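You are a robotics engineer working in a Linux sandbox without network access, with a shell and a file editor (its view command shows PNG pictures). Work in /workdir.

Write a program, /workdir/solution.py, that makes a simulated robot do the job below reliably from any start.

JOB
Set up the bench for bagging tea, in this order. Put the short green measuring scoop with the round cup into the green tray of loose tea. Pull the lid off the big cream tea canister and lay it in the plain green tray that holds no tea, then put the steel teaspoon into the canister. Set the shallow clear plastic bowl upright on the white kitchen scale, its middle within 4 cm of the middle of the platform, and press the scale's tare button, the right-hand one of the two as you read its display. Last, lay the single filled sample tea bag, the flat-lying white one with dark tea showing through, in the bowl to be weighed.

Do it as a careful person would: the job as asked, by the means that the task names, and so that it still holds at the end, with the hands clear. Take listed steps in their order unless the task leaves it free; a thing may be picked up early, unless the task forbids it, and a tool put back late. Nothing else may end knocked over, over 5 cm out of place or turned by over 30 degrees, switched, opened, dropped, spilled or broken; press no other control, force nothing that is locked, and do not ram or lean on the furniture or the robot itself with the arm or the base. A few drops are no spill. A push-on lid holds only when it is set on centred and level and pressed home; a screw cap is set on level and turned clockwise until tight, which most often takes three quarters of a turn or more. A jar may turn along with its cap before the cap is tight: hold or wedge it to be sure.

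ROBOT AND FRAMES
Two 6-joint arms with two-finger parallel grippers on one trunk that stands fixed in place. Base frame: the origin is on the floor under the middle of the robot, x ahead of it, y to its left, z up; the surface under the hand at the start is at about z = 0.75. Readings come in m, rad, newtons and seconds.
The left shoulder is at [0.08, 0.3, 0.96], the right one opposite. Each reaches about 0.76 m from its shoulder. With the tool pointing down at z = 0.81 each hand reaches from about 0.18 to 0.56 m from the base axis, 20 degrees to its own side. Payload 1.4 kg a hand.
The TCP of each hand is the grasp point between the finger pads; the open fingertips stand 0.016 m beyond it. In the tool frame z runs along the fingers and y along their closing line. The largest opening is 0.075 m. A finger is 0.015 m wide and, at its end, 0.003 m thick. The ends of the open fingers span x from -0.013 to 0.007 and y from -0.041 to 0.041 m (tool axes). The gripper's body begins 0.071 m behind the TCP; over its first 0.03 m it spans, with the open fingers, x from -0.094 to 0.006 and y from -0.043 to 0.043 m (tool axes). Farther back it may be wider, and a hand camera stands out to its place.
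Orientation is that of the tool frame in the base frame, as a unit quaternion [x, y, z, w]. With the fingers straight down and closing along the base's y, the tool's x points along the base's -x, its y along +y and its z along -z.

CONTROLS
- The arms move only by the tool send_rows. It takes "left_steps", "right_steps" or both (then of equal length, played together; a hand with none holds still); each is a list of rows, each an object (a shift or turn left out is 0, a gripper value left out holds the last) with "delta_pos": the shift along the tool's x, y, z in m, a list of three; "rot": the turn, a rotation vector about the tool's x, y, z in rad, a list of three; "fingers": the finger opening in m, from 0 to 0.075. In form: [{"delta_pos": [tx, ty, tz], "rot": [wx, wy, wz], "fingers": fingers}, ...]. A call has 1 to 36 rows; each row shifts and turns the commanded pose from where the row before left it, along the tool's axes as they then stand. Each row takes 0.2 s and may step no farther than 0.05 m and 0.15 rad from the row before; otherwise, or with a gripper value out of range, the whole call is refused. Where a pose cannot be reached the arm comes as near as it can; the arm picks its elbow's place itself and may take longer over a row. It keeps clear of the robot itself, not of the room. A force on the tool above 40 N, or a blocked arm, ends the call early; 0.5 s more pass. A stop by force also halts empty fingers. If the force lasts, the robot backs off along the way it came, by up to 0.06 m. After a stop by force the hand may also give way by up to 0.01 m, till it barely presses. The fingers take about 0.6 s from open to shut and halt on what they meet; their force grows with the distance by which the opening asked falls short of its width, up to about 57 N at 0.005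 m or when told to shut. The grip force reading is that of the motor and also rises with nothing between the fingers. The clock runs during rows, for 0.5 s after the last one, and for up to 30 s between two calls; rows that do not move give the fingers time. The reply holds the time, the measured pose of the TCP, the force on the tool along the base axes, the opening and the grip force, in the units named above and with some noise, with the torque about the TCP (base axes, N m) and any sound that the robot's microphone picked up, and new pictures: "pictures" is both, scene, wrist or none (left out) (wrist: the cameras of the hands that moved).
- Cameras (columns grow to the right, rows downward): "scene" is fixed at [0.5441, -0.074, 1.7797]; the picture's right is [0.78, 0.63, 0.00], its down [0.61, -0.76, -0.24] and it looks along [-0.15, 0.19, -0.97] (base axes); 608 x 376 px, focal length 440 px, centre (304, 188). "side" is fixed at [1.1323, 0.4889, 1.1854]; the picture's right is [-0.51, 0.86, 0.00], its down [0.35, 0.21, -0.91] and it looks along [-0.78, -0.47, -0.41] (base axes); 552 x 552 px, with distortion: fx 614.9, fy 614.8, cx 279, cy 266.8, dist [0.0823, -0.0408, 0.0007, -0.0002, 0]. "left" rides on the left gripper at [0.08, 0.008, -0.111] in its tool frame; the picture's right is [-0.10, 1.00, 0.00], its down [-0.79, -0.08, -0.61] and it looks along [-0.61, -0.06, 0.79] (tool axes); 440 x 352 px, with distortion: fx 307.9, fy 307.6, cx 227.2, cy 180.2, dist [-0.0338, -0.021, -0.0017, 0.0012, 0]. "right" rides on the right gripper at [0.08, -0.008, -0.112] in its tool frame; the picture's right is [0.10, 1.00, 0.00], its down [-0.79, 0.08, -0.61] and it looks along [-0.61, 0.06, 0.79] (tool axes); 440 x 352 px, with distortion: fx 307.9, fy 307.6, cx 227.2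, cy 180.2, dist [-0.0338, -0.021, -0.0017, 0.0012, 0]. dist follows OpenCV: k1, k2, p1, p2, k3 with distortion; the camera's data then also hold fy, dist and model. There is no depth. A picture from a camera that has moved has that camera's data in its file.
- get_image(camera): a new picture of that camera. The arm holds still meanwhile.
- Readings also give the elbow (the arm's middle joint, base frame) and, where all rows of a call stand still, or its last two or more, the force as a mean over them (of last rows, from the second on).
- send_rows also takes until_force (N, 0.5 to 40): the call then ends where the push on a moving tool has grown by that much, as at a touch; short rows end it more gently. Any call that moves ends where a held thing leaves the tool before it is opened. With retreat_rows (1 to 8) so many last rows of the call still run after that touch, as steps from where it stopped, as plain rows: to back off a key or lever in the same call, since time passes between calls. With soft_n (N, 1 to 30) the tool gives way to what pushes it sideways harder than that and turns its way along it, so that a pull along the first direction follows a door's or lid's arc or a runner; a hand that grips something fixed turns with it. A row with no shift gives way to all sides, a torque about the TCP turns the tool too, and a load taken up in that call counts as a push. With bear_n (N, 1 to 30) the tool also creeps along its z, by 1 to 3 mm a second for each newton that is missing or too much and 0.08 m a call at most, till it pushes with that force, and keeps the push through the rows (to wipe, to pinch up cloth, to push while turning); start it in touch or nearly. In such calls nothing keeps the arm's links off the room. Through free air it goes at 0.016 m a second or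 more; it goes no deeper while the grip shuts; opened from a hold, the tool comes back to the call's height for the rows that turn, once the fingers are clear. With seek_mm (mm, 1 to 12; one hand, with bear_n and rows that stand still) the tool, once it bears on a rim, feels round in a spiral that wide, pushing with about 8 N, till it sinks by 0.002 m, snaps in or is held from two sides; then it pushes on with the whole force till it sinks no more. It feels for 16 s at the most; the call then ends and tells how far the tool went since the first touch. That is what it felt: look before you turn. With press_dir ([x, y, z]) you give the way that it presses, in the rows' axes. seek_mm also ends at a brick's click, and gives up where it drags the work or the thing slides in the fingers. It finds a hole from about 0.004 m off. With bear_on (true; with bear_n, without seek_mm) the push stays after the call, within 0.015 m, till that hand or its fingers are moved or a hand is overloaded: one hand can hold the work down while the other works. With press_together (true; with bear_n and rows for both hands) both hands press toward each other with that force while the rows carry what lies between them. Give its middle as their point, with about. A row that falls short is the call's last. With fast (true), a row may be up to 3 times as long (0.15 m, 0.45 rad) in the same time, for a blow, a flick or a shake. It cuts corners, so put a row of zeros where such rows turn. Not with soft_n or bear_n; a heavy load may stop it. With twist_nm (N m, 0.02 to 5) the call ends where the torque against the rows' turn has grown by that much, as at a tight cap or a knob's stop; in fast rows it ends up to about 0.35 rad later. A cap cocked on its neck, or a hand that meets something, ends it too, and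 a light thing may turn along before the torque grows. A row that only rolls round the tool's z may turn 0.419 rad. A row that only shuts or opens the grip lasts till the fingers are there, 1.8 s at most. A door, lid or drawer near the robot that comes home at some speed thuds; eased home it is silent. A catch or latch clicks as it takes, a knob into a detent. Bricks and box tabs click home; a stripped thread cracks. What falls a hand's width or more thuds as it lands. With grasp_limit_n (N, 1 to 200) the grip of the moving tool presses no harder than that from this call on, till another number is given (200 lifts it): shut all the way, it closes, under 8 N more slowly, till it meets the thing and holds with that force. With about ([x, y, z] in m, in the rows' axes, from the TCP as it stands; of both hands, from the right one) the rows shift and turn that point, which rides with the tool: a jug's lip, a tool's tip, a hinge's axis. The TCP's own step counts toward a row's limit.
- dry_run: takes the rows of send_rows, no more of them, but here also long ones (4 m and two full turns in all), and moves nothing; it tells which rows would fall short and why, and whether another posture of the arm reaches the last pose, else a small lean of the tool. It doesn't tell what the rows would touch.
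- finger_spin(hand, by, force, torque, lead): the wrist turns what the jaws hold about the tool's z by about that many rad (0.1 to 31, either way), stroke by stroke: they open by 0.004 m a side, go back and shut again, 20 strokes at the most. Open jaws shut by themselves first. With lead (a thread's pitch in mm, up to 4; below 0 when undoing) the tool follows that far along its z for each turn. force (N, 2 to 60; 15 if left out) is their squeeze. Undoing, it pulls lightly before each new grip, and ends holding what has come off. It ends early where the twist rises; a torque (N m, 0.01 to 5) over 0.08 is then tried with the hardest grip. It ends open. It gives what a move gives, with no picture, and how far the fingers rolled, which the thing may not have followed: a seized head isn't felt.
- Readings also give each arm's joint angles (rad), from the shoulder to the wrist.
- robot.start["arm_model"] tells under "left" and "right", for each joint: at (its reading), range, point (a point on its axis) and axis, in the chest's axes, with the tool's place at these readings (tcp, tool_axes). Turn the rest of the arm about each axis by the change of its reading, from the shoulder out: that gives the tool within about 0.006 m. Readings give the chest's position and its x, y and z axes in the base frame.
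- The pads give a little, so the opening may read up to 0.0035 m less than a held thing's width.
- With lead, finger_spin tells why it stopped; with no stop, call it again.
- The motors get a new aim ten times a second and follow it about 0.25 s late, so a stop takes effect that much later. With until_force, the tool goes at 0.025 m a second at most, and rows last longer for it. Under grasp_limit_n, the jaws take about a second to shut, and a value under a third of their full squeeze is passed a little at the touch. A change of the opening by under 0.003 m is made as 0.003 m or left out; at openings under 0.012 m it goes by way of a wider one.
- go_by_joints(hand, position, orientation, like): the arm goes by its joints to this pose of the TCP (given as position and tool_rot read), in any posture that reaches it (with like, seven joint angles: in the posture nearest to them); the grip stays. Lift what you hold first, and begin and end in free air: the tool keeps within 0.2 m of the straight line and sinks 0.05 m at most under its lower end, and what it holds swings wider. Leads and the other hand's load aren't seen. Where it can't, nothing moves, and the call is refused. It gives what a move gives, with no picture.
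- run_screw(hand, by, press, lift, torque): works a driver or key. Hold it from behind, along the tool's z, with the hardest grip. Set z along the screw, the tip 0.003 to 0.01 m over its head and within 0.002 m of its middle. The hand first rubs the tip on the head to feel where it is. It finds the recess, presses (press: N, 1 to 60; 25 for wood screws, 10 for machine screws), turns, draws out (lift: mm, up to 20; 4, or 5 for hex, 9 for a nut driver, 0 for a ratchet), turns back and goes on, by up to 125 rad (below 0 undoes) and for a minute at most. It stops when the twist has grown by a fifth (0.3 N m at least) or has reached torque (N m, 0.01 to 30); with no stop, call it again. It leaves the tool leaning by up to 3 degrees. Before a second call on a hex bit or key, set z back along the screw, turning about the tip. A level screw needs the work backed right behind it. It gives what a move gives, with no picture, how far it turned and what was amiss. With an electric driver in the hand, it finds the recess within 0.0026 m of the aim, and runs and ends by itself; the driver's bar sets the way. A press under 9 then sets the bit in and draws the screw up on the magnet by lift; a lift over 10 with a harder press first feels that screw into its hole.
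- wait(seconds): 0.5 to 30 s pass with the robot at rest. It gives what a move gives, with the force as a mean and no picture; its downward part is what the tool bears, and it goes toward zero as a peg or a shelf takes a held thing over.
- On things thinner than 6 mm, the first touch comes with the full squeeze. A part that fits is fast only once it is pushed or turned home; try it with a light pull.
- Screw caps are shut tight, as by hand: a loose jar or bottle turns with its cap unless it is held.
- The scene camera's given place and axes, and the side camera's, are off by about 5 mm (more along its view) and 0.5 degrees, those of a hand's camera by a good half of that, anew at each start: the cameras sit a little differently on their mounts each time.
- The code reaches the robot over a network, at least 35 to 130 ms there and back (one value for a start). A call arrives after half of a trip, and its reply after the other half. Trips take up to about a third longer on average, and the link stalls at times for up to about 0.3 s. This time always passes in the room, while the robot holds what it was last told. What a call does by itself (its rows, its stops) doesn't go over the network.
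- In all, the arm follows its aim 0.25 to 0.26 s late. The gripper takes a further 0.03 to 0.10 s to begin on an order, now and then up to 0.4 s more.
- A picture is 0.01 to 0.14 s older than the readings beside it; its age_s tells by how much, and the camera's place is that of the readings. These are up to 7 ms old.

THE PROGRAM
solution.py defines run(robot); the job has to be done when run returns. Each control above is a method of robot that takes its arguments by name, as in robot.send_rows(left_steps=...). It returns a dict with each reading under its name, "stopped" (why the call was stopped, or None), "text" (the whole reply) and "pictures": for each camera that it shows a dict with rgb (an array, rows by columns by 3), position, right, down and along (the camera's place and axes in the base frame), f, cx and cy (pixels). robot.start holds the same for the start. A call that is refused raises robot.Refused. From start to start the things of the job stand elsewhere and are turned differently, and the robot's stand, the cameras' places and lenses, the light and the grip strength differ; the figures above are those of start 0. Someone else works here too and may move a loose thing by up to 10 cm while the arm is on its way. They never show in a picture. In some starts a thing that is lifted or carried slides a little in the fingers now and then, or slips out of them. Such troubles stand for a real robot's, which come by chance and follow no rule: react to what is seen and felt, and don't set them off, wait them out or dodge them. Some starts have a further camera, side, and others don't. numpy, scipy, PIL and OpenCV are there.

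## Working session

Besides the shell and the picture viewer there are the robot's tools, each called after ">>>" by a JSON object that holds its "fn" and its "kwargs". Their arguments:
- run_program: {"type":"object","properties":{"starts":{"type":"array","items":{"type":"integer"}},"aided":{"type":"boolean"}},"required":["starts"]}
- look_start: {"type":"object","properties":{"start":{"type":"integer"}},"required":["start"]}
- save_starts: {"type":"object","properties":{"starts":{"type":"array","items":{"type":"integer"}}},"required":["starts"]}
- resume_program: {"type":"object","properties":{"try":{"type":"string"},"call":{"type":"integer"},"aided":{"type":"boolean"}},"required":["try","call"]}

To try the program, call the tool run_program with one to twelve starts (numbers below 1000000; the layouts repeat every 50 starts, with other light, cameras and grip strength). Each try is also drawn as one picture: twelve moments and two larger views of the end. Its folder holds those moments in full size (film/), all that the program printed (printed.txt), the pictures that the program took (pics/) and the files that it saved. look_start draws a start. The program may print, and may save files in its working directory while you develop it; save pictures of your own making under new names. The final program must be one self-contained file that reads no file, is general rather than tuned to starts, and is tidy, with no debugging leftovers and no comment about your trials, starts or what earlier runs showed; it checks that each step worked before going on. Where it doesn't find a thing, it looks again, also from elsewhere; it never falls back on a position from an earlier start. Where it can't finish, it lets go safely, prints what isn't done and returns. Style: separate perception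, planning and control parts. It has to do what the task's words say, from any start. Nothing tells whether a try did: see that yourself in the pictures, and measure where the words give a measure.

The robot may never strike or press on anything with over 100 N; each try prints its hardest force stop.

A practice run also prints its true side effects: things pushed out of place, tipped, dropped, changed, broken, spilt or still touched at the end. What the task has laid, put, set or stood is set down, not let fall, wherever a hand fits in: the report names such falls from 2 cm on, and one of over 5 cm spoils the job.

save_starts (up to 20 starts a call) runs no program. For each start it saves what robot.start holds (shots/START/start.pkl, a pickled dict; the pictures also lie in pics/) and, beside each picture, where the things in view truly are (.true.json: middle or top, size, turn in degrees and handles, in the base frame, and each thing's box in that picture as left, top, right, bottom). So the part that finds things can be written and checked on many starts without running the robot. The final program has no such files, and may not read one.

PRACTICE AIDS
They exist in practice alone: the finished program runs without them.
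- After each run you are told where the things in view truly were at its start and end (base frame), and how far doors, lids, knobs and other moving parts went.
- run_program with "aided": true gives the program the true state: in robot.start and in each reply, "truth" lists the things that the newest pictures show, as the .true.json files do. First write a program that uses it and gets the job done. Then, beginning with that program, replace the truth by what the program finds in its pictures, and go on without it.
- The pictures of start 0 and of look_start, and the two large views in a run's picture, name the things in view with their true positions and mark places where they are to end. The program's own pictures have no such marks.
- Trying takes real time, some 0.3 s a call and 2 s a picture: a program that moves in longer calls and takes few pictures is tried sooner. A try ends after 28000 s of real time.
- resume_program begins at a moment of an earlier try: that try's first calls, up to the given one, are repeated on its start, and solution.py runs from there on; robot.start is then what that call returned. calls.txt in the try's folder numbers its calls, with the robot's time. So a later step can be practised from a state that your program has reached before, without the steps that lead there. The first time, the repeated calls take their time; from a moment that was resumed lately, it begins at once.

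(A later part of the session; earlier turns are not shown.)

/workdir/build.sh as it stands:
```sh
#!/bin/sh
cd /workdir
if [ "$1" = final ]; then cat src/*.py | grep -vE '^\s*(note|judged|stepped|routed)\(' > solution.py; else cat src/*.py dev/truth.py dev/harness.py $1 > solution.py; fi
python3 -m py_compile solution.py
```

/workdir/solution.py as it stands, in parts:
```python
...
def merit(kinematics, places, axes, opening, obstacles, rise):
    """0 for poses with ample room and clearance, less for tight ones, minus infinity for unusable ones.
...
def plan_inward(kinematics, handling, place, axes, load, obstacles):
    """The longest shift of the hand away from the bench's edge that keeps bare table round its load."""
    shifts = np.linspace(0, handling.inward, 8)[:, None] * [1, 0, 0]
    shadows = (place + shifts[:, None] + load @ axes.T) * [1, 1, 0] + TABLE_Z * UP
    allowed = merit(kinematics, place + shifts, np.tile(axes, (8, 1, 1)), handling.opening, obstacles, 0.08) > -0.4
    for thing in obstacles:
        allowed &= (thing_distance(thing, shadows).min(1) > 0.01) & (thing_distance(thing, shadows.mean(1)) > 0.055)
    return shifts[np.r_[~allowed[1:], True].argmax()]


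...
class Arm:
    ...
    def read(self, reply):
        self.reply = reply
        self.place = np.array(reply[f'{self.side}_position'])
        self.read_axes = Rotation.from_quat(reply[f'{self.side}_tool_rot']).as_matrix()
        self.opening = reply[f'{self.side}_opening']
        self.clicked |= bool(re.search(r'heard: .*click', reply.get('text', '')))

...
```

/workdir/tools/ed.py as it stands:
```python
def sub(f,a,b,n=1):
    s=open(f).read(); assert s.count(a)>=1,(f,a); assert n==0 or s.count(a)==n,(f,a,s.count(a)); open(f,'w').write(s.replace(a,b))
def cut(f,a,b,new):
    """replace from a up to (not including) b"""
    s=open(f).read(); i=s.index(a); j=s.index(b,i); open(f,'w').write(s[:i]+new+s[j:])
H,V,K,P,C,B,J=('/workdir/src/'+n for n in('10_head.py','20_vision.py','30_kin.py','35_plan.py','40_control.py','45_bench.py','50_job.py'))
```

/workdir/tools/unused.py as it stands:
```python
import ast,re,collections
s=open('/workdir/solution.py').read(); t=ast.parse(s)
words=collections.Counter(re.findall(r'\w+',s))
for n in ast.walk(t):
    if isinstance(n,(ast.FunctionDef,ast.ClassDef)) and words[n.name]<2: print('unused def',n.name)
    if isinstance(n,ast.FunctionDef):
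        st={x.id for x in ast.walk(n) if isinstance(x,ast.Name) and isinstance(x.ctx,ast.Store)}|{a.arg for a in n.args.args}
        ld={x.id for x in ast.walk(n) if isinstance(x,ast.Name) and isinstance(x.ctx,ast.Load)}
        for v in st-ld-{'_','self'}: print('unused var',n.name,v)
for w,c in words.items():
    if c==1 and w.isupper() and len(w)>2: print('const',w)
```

View /tmp/ends.png

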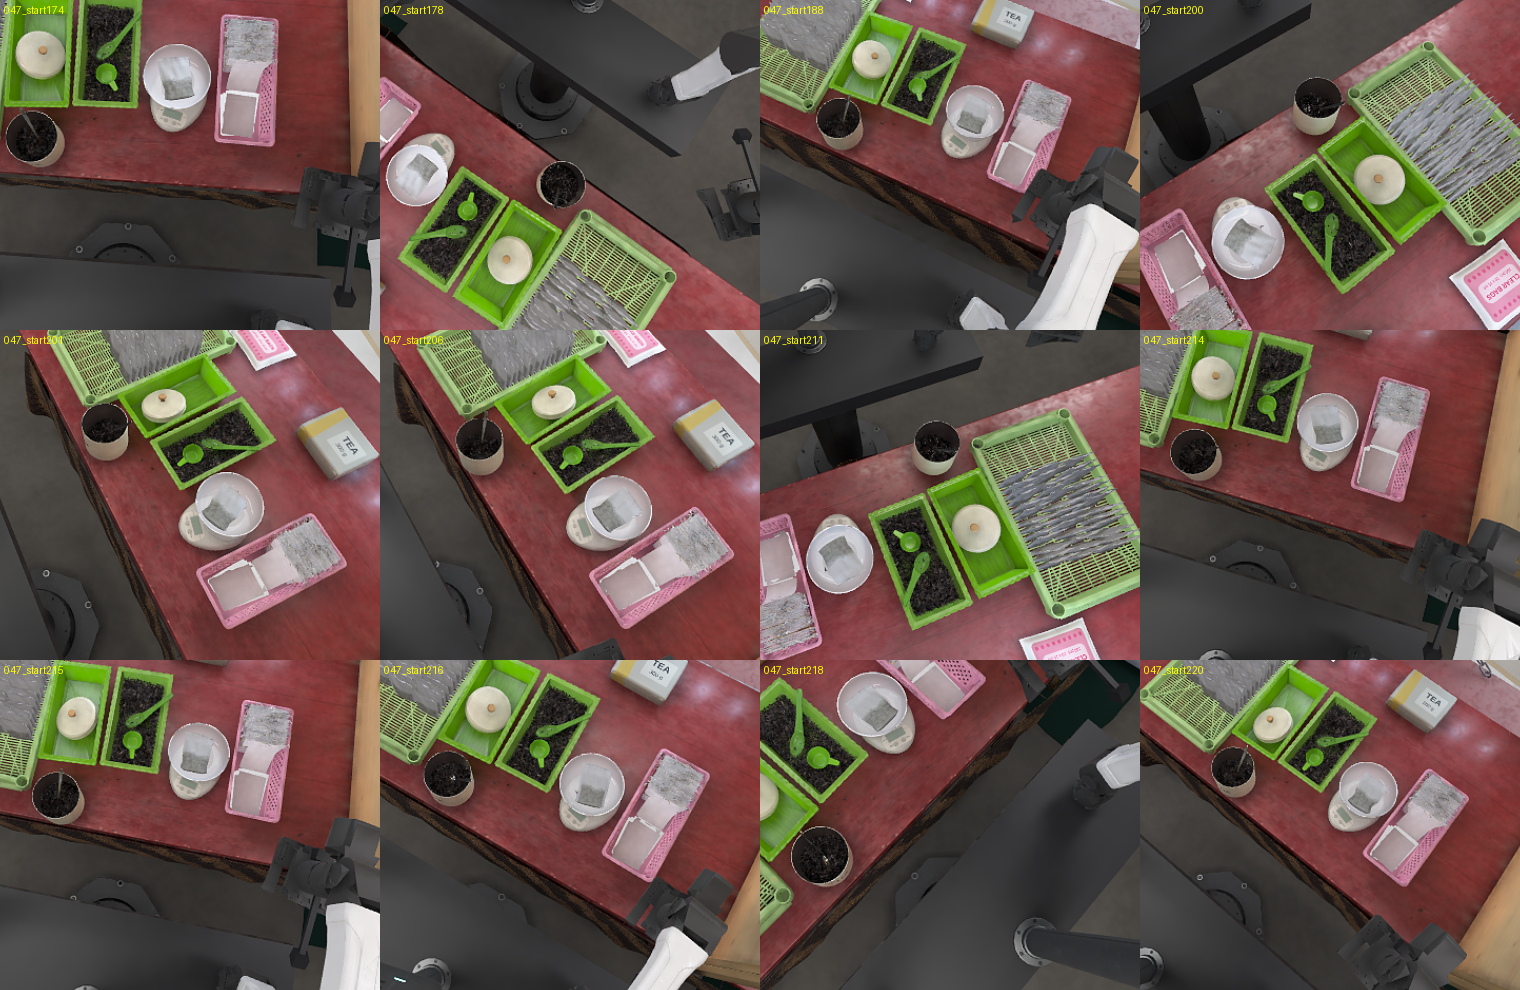

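```bash
cd /workdir && cp -r src dev/src_047 && ./build.sh final && wc -l solution.py && awk 'length>120' solution.py | head; grep -nEi "truth|open\(|pickle|debug|todo|start [0-9]|run [0-9]|note\(|judged|stepped|routed|dprint" solution.py; python3 tools/unused.py; sed -n 1,330p solution.py
```

```text
1788 solution.py
unused var spoon_grasps _heading
unused var bag_grasps _heading
unused def __missing__
const TCP
const MORPH_CLOSE
const INTER_LINEAR
"""Sets up the bench for bagging tea: scoop, lid, teaspoon, bowl, tare button, sample bag.

Parts: measures and geometry, perception, planning, control, and the steps of the job.
All lengths are in metres and all places in the robot's base frame.
"""
import copy
import re
from dataclasses import dataclass, replace
from functools import partial

import cv2
import numpy as np
from scipy.linalg import block_diag
from scipy.spatial.transform import Rotation, Slerp

# =====================================================================================
# Measures and geometry
# =====================================================================================

TABLE_Z = 0.75
TRAY_HALF = np.array([0.1440, 0.0765])     # half length and half width over the flange
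TRAY_HEIGHT = 0.060
TRAY_FLOOR = 0.004
TEA_DEPTH = 0.018
SCOOP_RADIUS = 0.0252
SCOOP_HEIGHT = 0.025
SCOOP_HANDLE = 0.049                       # from the cup's middle to the handle's end
CAN_RADIUS = 0.058
CAN_HEIGHT = 0.100
LID_RADIUS = 0.061
LID_SEAT = 0.086                           # the lid's lower edge above the canister's foot
KNOB_HEIGHT = 0.038                        # the knob's middle above the lid's lower edge
BOWL_RADIUS = 0.0795
BOWL_HEIGHT = 0.038
PLATFORM_RADIUS = 0.052
PLATFORM_HEIGHT = 0.032
TARE_BUTTON = np.array([-0.090, -0.0105, 0.024])   # scale's frame: x away from the reader
BAG_HALF = np.array([0.050, 0.036])
BASKET_HALF = np.array([0.156, 0.068])
BASKET_HEIGHT = 0.073
CLUTTER_HALF = np.array([0.16, 0.15])      # kept clear of beside the plain tray, whatever stands there
CLUTTER_HEIGHT = 0.125
SAFE_LEVEL = TABLE_Z + 0.17                # an empty hand at this height passes over everything

OPEN = 0.075
FINGER_TIP = 0.016                         # the fingertips beyond the TCP
UP = np.array([0.0, 0.0, 1.0])
TOOL_DOWN = np.diag([-1.0, 1.0, -1.0])


def rotation(vector):
    return Rotation.from_rotvec(vector).as_matrix()


def rotation_vector(matrix):
    return Rotation.from_matrix(matrix).as_rotvec()


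def transposed(matrix):
    return np.swapaxes(matrix, -1, -2)


def turn(axis, angle):
    """Rotation about the axis 'x', 'y' or 'z'; an array of angles gives an array of them."""
    return rotation(np.multiply.outer(angle, np.eye(3)['xyz'.index(axis)]))


def direction(angle):
    """Level unit vector(s) at this angle from the base's x."""
    return np.stack([np.cos(angle), np.sin(angle), np.zeros_like(angle, dtype=float)], -1)


def sweep(first, last, step):
    """Angles in rad from the first to the last, which are given in degrees like the step."""
    return np.radians(np.arange(first, last + step / 2, step))


def bearing(vector):
    return np.arctan2(vector[..., 1], vector[..., 0])


def wrap(angle):
    return (angle + np.pi) % (2 * np.pi) - np.pi


def limited(vector, length):
    return vector * min(1.0, length / max(np.linalg.norm(vector), 1e-9))


def level_distance(a, b):
    return float(np.linalg.norm((np.asarray(a) - b)[:2]))


def tool_axes(heading, pitch, roll=0.0, lean=0.0):
    """Tool pointing down, pitched toward the heading, rolled, then leant about its closing line."""
    return turn('z', heading) @ turn('y', -pitch) @ TOOL_DOWN @ turn('z', roll) @ turn('y', lean)


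def ring(radius, z=0.0, count=48, middle=(0.0, 0.0)):
    return direction(np.arange(count) * 2 * np.pi / count) * radius + [middle[0], middle[1], z]


def between(at, marks, points):
    """Points interpolated at these values of a parameter that has the marks at the given points."""
    return np.stack([np.interp(at, marks, column) for column in points.T], 1)


def path(corners, step=0.004):
    """Evenly spaced points along the line through these corners."""
    corners = np.array(corners, float)
    run = np.r_[0, np.cumsum(np.linalg.norm(np.diff(corners, axis=0), axis=1))]
    count = max(1, round(run[-1] / step))
    return between((np.arange(count) + 0.5) * run[-1] / count, run, corners)


def frame(half, z, step=0.008, middle=0.0):
    """Points round a level rectangle."""
    signs = ((1, 1), (-1, 1), (-1, -1), (1, -1), (1, 1))
    return path([(middle + a * half[0], b * half[1], z) for a, b in signs], step)


def both_sides(points):
    """The points, then their mirror image about the x-z plane in reverse order."""
    return np.r_[points, points[::-1] * [1, -1, 1]]


def grid(*values):
    """All combinations of the values, one flat array for each."""
    return [a.ravel() for a in np.meshgrid(*values, indexing='ij')]


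def apply(axes, vector):
    """Turns vector(s) by rotation(s)."""
    return np.einsum('...ij,...j->...i', axes, vector)


@dataclass
class Thing:
    """Where a thing stands: the origin of its shape (on its foot) and its turn about z."""
    kind: str
    place: np.ndarray
    yaw: float = 0.0
    level: float = TABLE_Z      # the height of what it stands on

    def point(self, local):
        return self.place + np.asarray(local) @ turn('z', self.yaw).T

    def shifted(self, vector):
        return replace(self, place=self.place + vector)

    def local(self, point):
        return (np.asarray(point) - self.place) @ turn('z', self.yaw)


def standing(kind, place, level):
    return Thing(kind, np.r_[place[:2], level], level=level)


# =====================================================================================
# Perception
# =====================================================================================

def ramp(values, zero, one):
    return np.clip((values - zero) / (one - zero), 0, 1)


def band(values, zero, one, last_one, last_zero):
    return ramp(values, zero, one) * ramp(values, last_zero, last_one)


def blurred(image, sigma):
    return cv2.GaussianBlur(image, (0, 0), sigma)


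def colour_cues(rgb):
    """Channels in which outlines show as steps, and soft classes (0 to 1) of the bench's colours."""
    red, green, blue = cv2.split(blurred(rgb.astype(np.float32), 0.7))
    low, high = np.minimum(np.minimum(red, green), blue), np.maximum(np.maximum(red, green), blue)
    reddish, bluish = np.log((red + 8) / (green + 8)), np.log((blue + 8) / (green + 8))
    below_surroundings = cv2.morphologyEx(np.minimum(reddish, 0.8), cv2.MORPH_CLOSE, np.ones((31, 31))) - reddish
    return {
        'whiteness': low, 'brightness': high, 'redness': 80 * reddish, 'greenness': green - (red + blue) / 2,
        'pale': ramp(low, 70, 115) * ramp(np.abs(reddish), 0.22, 0.12) * ramp(bluish, -0.30, -0.18),
        'green': ramp(-reddish - bluish, 0.40, 0.75) * ramp(reddish, -0.05, -0.15),
        'red': ramp(reddish, 0.10, 0.38) * ramp(below_surroundings, 0.30, 0.12),
        'pink': band(reddish, 0.12, 0.22, 0.45, 0.60) * ramp(bluish, 0.02, 0.08) * ramp(low, 60, 90),
        'wood': band(reddish, 0.05, 0.14, 0.38, 0.50) * ramp(bluish, -0.13, -0.24) * ramp(high, 60, 100),
        'dark': ramp(high, 90, 55),
    }


def sample(image, pixels):
    pixels = pixels.astype(np.float32)
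    return cv2.remap(image, pixels[..., 0], pixels[..., 1], cv2.INTER_LINEAR)


class View:
    """A picture freed of distortion, its camera's pose, and which of its pixels are clear.

    The camera may truly be turned about the pivot, by a twist of the given covariance.
    """

    def __init__(self, picture):
        self.focal = np.array([picture['f'], picture.get('fy', picture['f'])])
        self.centre = np.array([picture['cx'], picture['cy']])
        lens = np.array([[self.focal[0], 0, self.centre[0]], [0, self.focal[1], self.centre[1]], [0, 0, 1]])
        distortion = np.array(picture.get('dist', np.zeros(5)), float)
        self.rgb = cv2.undistort(picture['rgb'], lens, distortion)
        self.cues = colour_cues(self.rgb)
        whole = cv2.undistort(np.ones(self.rgb.shape[:2], np.float32), lens, distortion)
        self.clear = cv2.erode((whole > 0.99).astype(np.float32), np.ones((3, 3)))
        self.position = np.array(picture['position'])
        self.axes = Rotation.from_matrix(np.transpose([picture[key] for key in ('right', 'down', 'along')])).as_matrix()
        self.pivot, self.twist_covariance = self.position, np.eye(3) * 1e-8

    def without(self, points):
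        view = copy.copy(self)
        view.clear = self.clear.copy()
        view.hide(points)
        return view

    def twisted(self, twist):
        view = copy.copy(self)
        view.position = self.pivot + rotation(twist) @ (self.position - self.pivot)
        view.axes = rotation(twist) @ self.axes
        return view

    def depth(self, points):
        return (points - self.position) @ self.axes[:, 2]

    def project(self, points):
        local = (points - self.position) @ self.axes
        return local[..., :2] / np.maximum(local[..., 2:], 1e-3) * self.focal + self.centre

    def hide(self, points, margin=0.0):
        """Marks the pixels of the convex solid through these points, grown by the margin, as not clear."""
        points = (points[:, None] + margin * ring(1.0, count=8) @ self.axes.T).reshape(-1, 3)
        points = points[self.depth(points) > 0.02]
        if len(points) > 2:
            cv2.fillConvexPoly(self.clear, cv2.convexHull(np.round(self.project(points)).astype(np.int32)), 0.0)


# ----- What the things look like -----------------------------------------------------

@dataclass
class Patch:
    """Level points of a thing that show one colour class, or with expected=False don't."""
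    cue: str
    points: np.ndarray
    expected: bool = True


@dataclass
class Outline:
    """A closed line on a thing, or the silhouette of the convex solid through the points."""
    cue: str
    points: np.ndarray
    sign: int = 1          # 1: the cue is higher inside, -1: lower inside, 0: either
    solid: bool = False


@dataclass
class Looks:
    patches: list          # to find the thing by
    outlines: list         # to measure it by
    sure: float            # the least quality of a sighting that is believed
    period: float = 2 * np.pi     # the turn after which its patches are the same; 0: round
    wobble: float = 1e-4          # how far it may be tilted
    top: float = 0.0              # the height of the point about which that is measured


def egg(z, grow=0.0, count=64):
    """The outline of the scale's body, round the middle of its platform."""
    x, y, _ = ring(1.0, count=count).T
    return np.c_[(0.088 + grow) * x - 0.023, (0.0674 + grow + 0.006 * x) * y, np.full(count, z)]


def ball(radius, half_height, z):
    latitudes = np.linspace(-1.4, 1.4, 15)
    return np.concatenate([ring(radius * np.cos(angle), z + half_height * np.sin(angle), 32) for angle in latitudes])


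def tray_looks(with_tea):
    patches = [Patch('green', frame(TRAY_HALF - 0.007, TRAY_HEIGHT, 0.02)),
               Patch('green', frame(TRAY_HALF + 0.005, TRAY_HEIGHT, 0.02), False),
               Patch('dark', frame((0.08, 0.02), 0.04, 0.03), with_tea)]
    return Looks(patches, [Outline('greenness', frame(TRAY_HALF + 0.001, TRAY_HEIGHT))], 0.50, np.pi)


def lid_looks(seat):
    patches = [Patch('wood', ring(0.005, seat + KNOB_HEIGHT, 6)),
               Patch('pale', np.r_[ring(0.032, seat + 0.02, 8), ring(0.05, seat + 0.02, 16)])]
    body = np.r_[ring(0.0602, seat, 96), ring(0.0602, seat + 0.017, 96), ring(0.056, seat + 0.021, 96)]
    outlines = [Outline('whiteness', body, 1, True), Outline('whiteness', ball(0.0108, 0.008, seat + 0.039), -1, True)]
    return Looks(patches, outlines, 0.45, 0.0, 0.1, seat + KNOB_HEIGHT)


def open_canister_looks():
    patches = [Patch('dark', np.r_[ring(0.05, CAN_HEIGHT, 24), ring(0.03, CAN_HEIGHT, 8)]),
               Patch('edge', ring(CAN_RADIUS - 0.002, CAN_HEIGHT)), Patch('dark', ring(0.0585, CAN_HEIGHT, 24), False)]
    return Looks(patches, [Outline('brightness', ring(CAN_RADIUS - 0.0015, CAN_HEIGHT, 96), -1)], 0.60, 0.0)


def scoop_looks():
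    handle = both_sides(path([(0.027, 0.0074, 0.0245), (0.046, 0.0055, 0.0245), (0.0486, 0.003, 0.0245),
                              (0.0486, 0.0, 0.0245)], 0.003))
    rim = ring(0.0256, SCOOP_HEIGHT)
    patches = [Patch('green', ring(0.019, SCOOP_HEIGHT, 12)), Patch('edge', rim), Patch('edge', handle)]
    return Looks(patches, [Outline('brightness', rim, 0), Outline('whiteness', handle, 0)], 0.66)


def scoop_on_tea_looks():
    """A bright green disc with tea round it, wider than the head of the long spoon that also lies there."""
    edge, inner = ring(0.021, 0.02, 16), ring(0.012, 0.02, 8)
    patches = [Patch('green', np.r_[edge, inner]), Patch('dark', np.r_[edge, inner], False), Patch('dark', edge, False),
               Patch('dark', ring(0.035, 0.02, 24))]
    return Looks(patches, [], 0.82, 0.0)


def spoon_looks():
    handle = both_sides(path([(-0.069, 0.0, 0.0034), (-0.069, 0.002, 0.0034), (-0.065, 0.005, 0.0034),
                              (-0.02, 0.0035, 0.0087), (0.026, 0.0022, 0.0145)]))
    head = ring(1.0, count=24) * [0.0214, 0.0141, 0] + [0.048, 0, 0.0105]
    patches = [Patch('red', path([(-0.064, 0, 0.006), (0.02, 0, 0.006)], 0.006), False),
               Patch('red', both_sides(path([(-0.064, 0.011, 0.006), (0.02, 0.011, 0.006)], 0.012))),
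               Patch('red', both_sides(path([(0.04, 0.007, 0.01), (0.058, 0.006, 0.01)], 0.006)), False),
               Patch('red', both_sides(path([(0.03, 0.02, 0.01), (0.06, 0.022, 0.01)], 0.01)))]
    return Looks(patches, [Outline('redness', handle, -1), Outline('redness', head, -1)], 0.65)
```

```bash
cd /workdir && sed -n 330,670p solution.py
```

```text
def bowl_looks():
    patches = [Patch('pale', np.r_[ring(0.073, BOWL_HEIGHT, 32), ring(0.04, BOWL_HEIGHT, 12)]),
               Patch('pale', ring(0.087, BOWL_HEIGHT, 32), False)]
    return Looks(patches, [Outline('whiteness', ring(0.0802, BOWL_HEIGHT, 96))], 0.60, 0.0)


def scale_looks(front_only):
    """The whole scale, or the front that still shows while the bowl stands on it."""
    def shown(points):
        return points[points[:, 0] < -0.055] if front_only else points

    display = frame((0.0105, 0.0232), 0.025, 0.004, -0.0702)
    patches = [Patch('pale', shown(egg(0.016, -0.007, 48))), Patch('pale', shown(egg(0.016, 0.008, 48)), False),
               Patch('edge', display)]
    outlines = [Outline('whiteness', display, -1), Outline('whiteness', shown(np.r_[egg(0.011), egg(0.0173)]), 1, True)]
    outlines += [Outline('whiteness', ring(0.006, 0.0227, 16, (-0.09, y)), -1) for y in (-0.0105, 0.0105)]
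    if not front_only:
        patches.append(Patch('edge', ring(0.0533, PLATFORM_HEIGHT, 32)))
        outlines.append(Outline('whiteness', ring(0.0533, PLATFORM_HEIGHT, 64)))
    return Looks(patches, outlines, 0.52)


def bag_looks():
    seam = path([(-0.043, 0.0352, 0.0095), (-0.025, 0.0344, 0.009), (0, 0.0366, 0.008), (0.042, 0.0376, 0.007)])
    outline = np.r_[seam, path([(0.0516, 0.033, 0.007), (0.0516, -0.012, 0.007)]), seam[::-1] * [1, -1, 1],
                    path([(-0.0494, -0.026, 0.0045), (-0.0494, 0.026, 0.0045)])]
    patches = [Patch('pale', np.r_[frame(BAG_HALF - 0.008, 0.008, 0.012), ring(0.012, 0.008, 4)]),
               Patch('pale', frame(BAG_HALF + 0.008, 0.008, 0.012), False),
               Patch('red', both_sides(path([(-0.04, 0.046, 0.008), (0.045, 0.046, 0.008)], 0.012)))]
    return Looks(patches, [Outline('whiteness', outline)], 0.70, np.pi)


def basket_looks():
    patches = [Patch('pink', frame(BASKET_HALF - 0.005, BASKET_HEIGHT, 0.02)),
               Patch('pink', frame(BASKET_HALF + 0.008, BASKET_HEIGHT, 0.02), False),
               Patch('red', frame((0.08, 0.015), 0.05, 0.03), False)]
    return Looks(patches, [Outline('whiteness', frame(BASKET_HALF, BASKET_HEIGHT))], 0.42, np.pi)


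LOOKS = {'tea tray': tray_looks(True), 'plain tray': tray_looks(False), 'scoop': scoop_looks(),
         'canister': lid_looks(LID_SEAT), 'open canister': open_canister_looks(), 'lid': lid_looks(0.0),
         'spoon': spoon_looks(), 'bowl': bowl_looks(), 'scale': scale_looks(False), 'scale front': scale_looks(True),
         'bag': bag_looks(), 'basket': basket_looks(), 'scoop on tea': scoop_on_tea_looks()}


# ----- Finding a thing ---------------------------------------------------------------

CELL = 0.002
EDGE_DIRECTIONS = 8


def outward_normals(loop):
    along = np.roll(loop, -1, 0) - np.roll(loop, 1, 0)
    normals = np.c_[along[:, 1], -along[:, 0]] / (np.linalg.norm(along, axis=1, keepdims=True) + 1e-9)
    return normals * np.sign(cv2.contourArea(loop.astype(np.float32), oriented=True))


def gradient(image):
    """The slopes to the right and downward as the two parts of a complex number."""
    return cv2.Sobel(image, cv2.CV_32F, 1, 0) + 1j * cv2.Sobel(image, cv2.CV_32F, 0, 1)


def agreement_maps(view, patch, xs, ys, foot):
    """Seen from above at the patch's height: how well each cell agrees with the patch, from 0 to 1.

    An 'edge' patch has one map for each direction of its line. Hidden cells count half.
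    """
    pixels = view.project(np.stack(np.broadcast_arrays(xs, ys[:, None], foot + patch.points[0, 2]), -1))
    if patch.cue == 'edge':
        shades = [sample(view.cues[cue], pixels) for cue in ('brightness', 'whiteness')]
        slopes = np.array([gradient(blurred(shade, 0.7)) for shade in shades])
        doubled = (slopes ** 2).sum(0) / ((np.abs(slopes) ** 2).sum(0) + 20 ** 2)
        angles = np.arange(EDGE_DIRECTIONS) * np.pi / EDGE_DIRECTIONS
        maps = [0.5 + 0.5 * (doubled * np.exp(-2j * angle)).real.astype(np.float32) for angle in angles]
    else:
        shown = sample(view.cues[patch.cue], pixels)
        maps = [shown if patch.expected else 1 - shown]
    return 0.5 + (np.array(maps) - 0.5) * sample(view.clear, pixels)


def search(view, guess, span, yaws=None, pull=0.0):
    """Slides and turns a thing's patches within the span of the guess. Gives the best pose and its score, 0 to 1.

    The pull is the share of its score that a pose loses at the end of the span.
    """
    looks, foot = LOOKS[guess.kind], guess.place[2]
    size = max(np.linalg.norm(patch.points[:, :2], axis=1).max() for patch in looks.patches)
    border = int(size / CELL) + 2
    stride = 2 if size > 0.1 else 1
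    columns, rows = 2 * (np.broadcast_to(span, 2) / CELL).astype(int) + 1
    xs, ys = (middle + CELL * (np.arange(-border, count + border) - count // 2)
              for middle, count in zip(guess.place, (columns, rows)))
    maps = [agreement_maps(view, patch, xs, ys, foot) for patch in looks.patches]
    nearness = 1 - pull * np.hypot(np.linspace(-1, 1, columns), np.linspace(-1, 1, rows)[:, None])[::stride, ::stride]
    best, best_score = None, -1.0
    if yaws is None:
        yaws = np.linspace(0, looks.period, int(looks.period * size / (2 * stride * CELL)) + 1, endpoint=False)
    for yaw in yaws:
        score = nearness
        for patch, layers in zip(looks.patches, maps):
            points = (patch.points @ turn('z', yaw).T)[:, :2]
            chosen = np.round(bearing(outward_normals(points)) / np.pi * len(layers)).astype(int) % len(layers)
            total = np.zeros(nearness.shape, np.float32)
            for layer, (column, row) in zip(chosen, np.round(points / CELL).astype(int) + border):
                total += layers[layer, row:row + rows:stride, column:column + columns:stride]
            score = score * total / len(points)
        row, column = np.unravel_index(score.argmax(), score.shape)
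        if score[row, column] > best_score:
            place = np.array([xs[border + column * stride], ys[border + row * stride], foot])
            best, best_score = replace(guess, place=place, yaw=yaw), score[row, column]
    return best, float(max(best_score, 0.0)) ** (1 / len(maps))


# ----- Measuring a thing -------------------------------------------------------------

def nearest_edges(view, outline, pixels, normals, reach):
    """For each point of an outline: how far off along its normal the best edge is, and how strong."""
    steps = np.arange(-reach - 1, reach + 1.01, 0.5)
    probes = pixels[:, None] + normals[:, None] * steps[:, None]
    profiles = sample(view.cues[outline.cue], probes)
    clear = sample(view.clear, probes) > 0.99
    falls = (profiles[:, :-4] - profiles[:, 4:]) * (clear[:, :-4] & clear[:, 4:])
    falls = (falls * outline.sign if outline.sign else np.abs(falls)) * np.exp(-0.5 * (steps[2:-2] / reach) ** 2)
    return steps[2:-2][falls.argmax(1)], falls.max(1), clear[:, len(steps) // 2]


def fit(view, outlines, world_points, start, prior, covariance, play):
    """Changes a state, from start on, until the outlines lie on edges of the picture.

    world_points(points, state) places the outlines; play is how far off they may be at the start.
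    Gives the state, its covariance, the share of the outlines in clear view, and the share of
    that which lies on an edge.
    """
    state, information = np.array(start, float), np.linalg.inv(covariance)
    pixels_per_metre = view.focal[0] / max(view.depth(world_points(outlines[0].points, state)).mean(), 0.1)
    finest = max(2.0, 0.0012 * pixels_per_metre)
    for reach in np.r_[np.geomspace(max(play * pixels_per_metre, 4.0), finest, 5), finest]:
        parts = []
        for outline in outlines:
            points = outline.points
            pixels = view.project(world_points(points, state))
            if outline.solid:
                hull = cv2.convexHull(pixels.astype(np.float32), returnPoints=False).ravel()
                points, pixels = points[hull], pixels[hull]
            normals = outward_normals(pixels)
            nudged = [view.project(world_points(points, state + 1e-5 * unit)) for unit in np.eye(len(state))]
            slopes = (((nudged - pixels) * normals).sum(-1) / 1e-5).T
            parts.append((slopes, *nearest_edges(view, outline, pixels, normals, reach)))
        slopes, offsets, strengths, seen = map(np.concatenate, zip(*parts))
        trust = 0.2 * ramp(strengths, 2, 16) * seen
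        step = np.zeros(len(state))
        for _ in range(8):
            misfit = offsets - slopes @ step
            weights = trust / (1 + (2 * misfit / reach) ** 2) ** 2
            normal = slopes.T @ (slopes * weights[:, None]) + information
            step = np.linalg.solve(normal, slopes.T @ (weights * offsets) - information @ (state - prior))
        state += step
    on_edge = seen & (np.abs(misfit) < 0.65 * finest) & (strengths > 4)
    return state, np.linalg.inv(normal), seen.mean(), on_edge.sum() / max(seen.sum(), 1)


@dataclass
class Sighting:
    thing: Thing
    quality: float
    twist: np.ndarray
    twist_covariance: np.ndarray


def mean_cue(view, cue, points):
    """The mean of a cue over those of the points that are in clear view."""
    pixels = view.project(points)[None]
    clear = sample(view.clear, pixels)
    return float((sample(view.cues[cue], pixels) * clear).sum() / max(clear.sum(), 1.0))


def measure(view, found, twist, expected=None):
    """Fits a thing's pose and the camera's twist together; an expected pose helps to tell them apart.

    Gives the sighting, its quality being the share of the visible outlines that lie on edges, and the share visible.
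    """
    looks = LOOKS[found.kind]
    prior = np.r_[found.place[:2], found.level, found.yaw, np.zeros(5)]
    spread = np.array([0.03, 0.03, 0.005, 0.2, looks.wobble, looks.wobble])
    if expected:
        prior[:2], spread[:2] = expected.place[:2], 0.012
        swing = wrap(2 * (expected.yaw - found.yaw)) / 2
        if abs(swing) < 0.12:
            prior[3], spread[3] = found.yaw + swing, 0.03 + abs(swing)

    def world_points(points, state):
        tilted = looks.top * UP + (points - looks.top * UP) @ rotation([*state[4:6], 0])
        return view.pivot + (Thing(found.kind, state[:3], state[3]).point(tilted) - view.pivot) @ rotation(state[6:])

    start = np.r_[found.place, found.yaw, 0, 0, twist]
    covariance = block_diag(np.diag(spread ** 2), view.twist_covariance)
    state, covariance, seen, support = fit(view, looks.outlines, world_points, start, prior, covariance, 0.006)
    return Sighting(replace(found, place=state[:3], yaw=wrap(state[3])), support, state[6:], covariance[6:, 6:]), seen


def sight_from(view, twist, guess, span, trusted):
    """Searches and measures with the camera taken as so twisted."""
    turned = view.twisted(twist)
    found, score = search(turned, guess, span)
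    if found.kind == 'bag':     # its tea shows through at one end
        ends = [1 + mean_cue(turned, 'whiteness', found.point(ring(0.012, 0.01, 8, (x, 0)))) for x in (-0.03, 0.03)]
        found.yaw += np.pi * (ends[0] > ends[1])
        score *= ramp(min(ends) / max(ends), 0.96, 0.88)
    doubt = 2 * np.sqrt(np.trace(view.twist_covariance)) * np.linalg.norm(found.place - view.pivot)
    expected = trusted and level_distance(found.place, guess.place) < 0.02 + doubt
    sighting, seen = measure(view, found, twist, guess if expected else None)
    sighting.quality *= score * ramp(seen, 0.2, 0.4) * (1.2 if expected else 1.0)
    return sighting


def sight(view, guess, span, trusted=False):
    """Looks for a thing within the span of the guess; a trusted guess helps to tell the camera's twist."""
    twists = [np.zeros(3)]
    if np.trace(view.twist_covariance) > np.radians(3) ** 2:
        twists = [np.radians([x, y, 0]) for x in (-3.5, 0, 3.5) for y in (-3.5, 0, 3.5)]
    best = max((sight_from(view, twist, guess, span, trusted) for twist in twists), key=lambda s: s.quality)
    return best if best.quality >= LOOKS[guess.kind].sure else None


def confirm(view, thing):
    """Measures a thing again, from a view that may show only a part of it, if it is still where it was."""
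    found, score = search(view, thing, 0.016, thing.yaw + sweep(-4, 4, 4), pull=0.25)
    sighting, seen = measure(view, found, np.zeros(3), thing)
    sighting.quality *= ramp(score, 0.45, 0.6) * ramp(seen, 0.1, 0.25)
    return sighting if sighting.quality >= 0.6 else None


# ----- Whether a thing is in its place -----------------------------------------------

def likeness(before, now, thing):
    """How alike two views from a fixed camera are along a thing's outlines: 1 if same or hidden, 0 if unrelated."""
    strip = np.zeros(now.clear.shape, np.uint8)
    for outline in LOOKS[thing.kind].outlines:
        pixels = np.round(now.project(thing.point(outline.points))).astype(np.int32)
        cv2.polylines(strip, [cv2.convexHull(pixels) if outline.solid else pixels], True, 1, 7)
    shown = (strip > 0) & (cv2.erode(np.minimum(before.clear, now.clear), np.ones((9, 9))) > 0.5)
    if shown.sum() < 0.12 * strip.sum() + 20:
        return 1.0
    logarithms = (np.log(view.rgb.astype(np.float32) + 12) for view in (before, now))
    old, new = ((blurred(image, 1) - blurred(image, 3))[shown].ravel() for image in logarithms)
    return old @ new / np.sqrt((old @ old) * (new @ new))


def disc(radius, z):
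    return np.concatenate([ring(r, z, round(1500 * r)) for r in np.arange(0.005, radius + 1e-6, 0.005)])


def bare_tea(view, tray, spots):
    """For spots in the tray's frame: the share of their surroundings that shows nothing but tea."""
    return np.array([mean_cue(view, 'dark', tray.point(spot + disc(0.035, 0.01))) for spot in spots])


def scoop_in_tea(view, tray):
    scoop, score = search(view, Thing('scoop on tea', tray.place + TEA_DEPTH * UP), (0.11, 0.045))
    return score > LOOKS[scoop.kind].sure


def lid_in_tray(view, tray):
    lid, score = search(view, Thing('lid', tray.place + 0.025 * UP), (0.13, 0.08))
    return score > 0.6 and (np.abs(tray.local(lid.place)[:2]) < (0.09, 0.028)).all()


def spoon_in_canister(view, canister):
    """The handle hides a short piece of the bright rim, or runs inward from the rim as a light streak."""
    rim = view.project(canister.point(ring(CAN_RADIUS - 0.0015, CAN_HEIGHT, 180)))
    _, strengths, seen = nearest_edges(view, LOOKS['open canister'].outlines[0], rim, outward_normals(rim), 2.5)
    shown = np.where(seen, strengths / np.median(strengths[seen]), 1.0)
    start, swing = grid(np.arange(len(rim)), sweep(-40, 40, 2))
    heading = bearing(rim.mean(0) - rim[start]) + swing
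    pixels_per_metre = view.focal[0] / view.depth(canister.place + CAN_HEIGHT * UP)
    along, across = (pixels_per_metre * direction(angle)[:, None, :2] for angle in (heading, heading + np.pi / 2))
    lines = rim[start, None] + along * np.linspace(0.006, 0.04, 15)[:, None]
    middle, left, right = (sample(view.cues['whiteness'], lines + side * across) + 10 for side in (0, 0.006, -0.006))
    streaks = np.percentile(middle / np.maximum(left, right), 20, axis=1)
    gap = np.maximum(shown, np.roll(shown, 1)).min() < 0.22 and (shown < 0.35).sum() < 15
    return gap or streaks.max() > 1.22


def bag_in_bowl(view, bowl):
    """The tea in the bag darkens a good part of the bowl's bottom."""
    pixels = view.project(bowl.point(disc(0.05, 0.012)))[None]
    brightness = sample(view.cues['brightness'], pixels)[sample(view.clear, pixels) > 0.99]
    return len(brightness) > 100 and np.percentile(brightness, 15) < 0.82 * np.percentile(brightness, 90)


# ----- The cameras on the hands ------------------------------------------------------

# A finger's silhouette from its back round the tip to the edge of its inner face (y = 0), and its root.
FINGER = np.array([(8, 18.1, -42.7), (7, 6.9, -13.1), (6, 2.9, 14.8), (6, 0.5, 15.3), (-4, 0, 15), (-12, 0, 7.3),
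                   (-26, 0, -12.7), (-38, 0, -31.7)]) / 1000
FINGER_ROOT = np.array([(8, 7, -13), (8, 27, -60), (8, 0, -60), (-62, 0, -60), (-26, 0, -13)]) / 1000
PALM = np.array([(x, y, z) for x, z in ((5, -61), (5, -85), (-94, -61)) for y in (-75, 75)]) / 1000


class HandCamera:
    """Learns from each picture how the camera sits on its hand and how the wrist is off its reading."""

    def __init__(self, kinematics):
        self.kinematics = kinematics
        self.mount, self.mount_covariance = np.zeros(3), np.eye(3) * 0.003 ** 2
        self.wrist_axes, self.wrist_covariance = np.eye(3), np.eye(3) * np.radians(3) ** 2

    def view(self, picture, place, axes, opening):
        """The picture with the camera's true pose as far as it is known, from the hand's pose as read."""
        def both_fingers(points):
            return [(points + [0, opening / 2, 0]) * [1, side, 1] for side in (-1, 1)]

        def world_points(points, mount):
            return place + (points + mount) @ axes.T

        view = View(picture)
        if opening > 0.02:
            outlines = [Outline('brightness', points, -1) for points in both_fingers(path(FINGER, 0.0025))]
            covariance = self.mount_covariance + np.eye(3) * 0.0002 ** 2
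            play = 0.001 + np.sqrt(np.trace(covariance))
            mount, covariance, _, support = fit(view, outlines, world_points, self.mount, self.mount, covariance, play)
            if support > 0.6:
                self.mount, self.mount_covariance = mount, covariance
        for solid in (*both_fingers(FINGER[1:7]), *both_fingers(FINGER_ROOT), PALM):
            view.hide(world_points(solid, self.mount), 0.0015)
        self.wrist_axes = axes @ self.kinematics.roll(place, axes).T
        covariance = self.wrist_covariance + np.eye(3) * np.radians(0.4) ** 2
        view.position, view.pivot = view.position - axes @ self.mount, place
        view.twist_covariance = self.wrist_axes @ covariance @ self.wrist_axes.T
        return view.twisted(self.wrist_axes @ self.kinematics.wrist_error)

    def learn(self, sighting):
        """Takes over the twist found in the latest view."""
        self.kinematics.wrist_error += self.wrist_axes.T @ sighting.twist
        self.wrist_covariance = self.wrist_axes.T @ sighting.twist_covariance @ self.wrist_axes


# =====================================================================================
# Planning
# =====================================================================================
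```

```bash
cd /workdir && python3 - <<'EOF'
exec(open('/workdir/tools/ed.py').read())
sub(P,"""    allowed = merit(kinematics, place + shifts, np.tile(axes, (8, 1, 1)), handling.opening, obstacles, 0.08) > -0.4
""","""    all_axes = np.tile(axes, (len(shifts), 1, 1))
    allowed = merit(kinematics, place + shifts, all_axes, handling.opening, obstacles, 0.08) > -0.4
""")
EOF
./build.sh final && awk 'length>120' solution.py; grep -n -A11 "^def plan_inward" solution.py; md5sum solution.py; cp solution.py dev/final_048.py
```

```text
1098:def plan_inward(kinematics, handling, place, axes, load, obstacles):
1099-    """The longest shift of the hand away from the bench's edge that keeps bare table round its load."""
1100-    shifts = np.linspace(0, handling.inward, 8)[:, None] * [1, 0, 0]
1101-    shadows = (place + shifts[:, None] + load @ axes.T) * [1, 1, 0] + TABLE_Z * UP
1102-    all_axes = np.tile(axes, (len(shifts), 1, 1))
1103-    allowed = merit(kinematics, place + shifts, all_axes, handling.opening, obstacles, 0.08) > -0.4
1104-    for thing in obstacles:
1105-        allowed &= (thing_distance(thing, shadows).min(1) > 0.01) & (thing_distance(thing, shadows.mean(1)) > 0.055)
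1106-    return shifts[np.r_[~allowed[1:], True].argmax()]
1107-
1108-
1109-PRESSING_TIP = np.array([0.003, 0.0, 0.0155])
9d505764f81c6c38d95f58923e090084  solution.py
```

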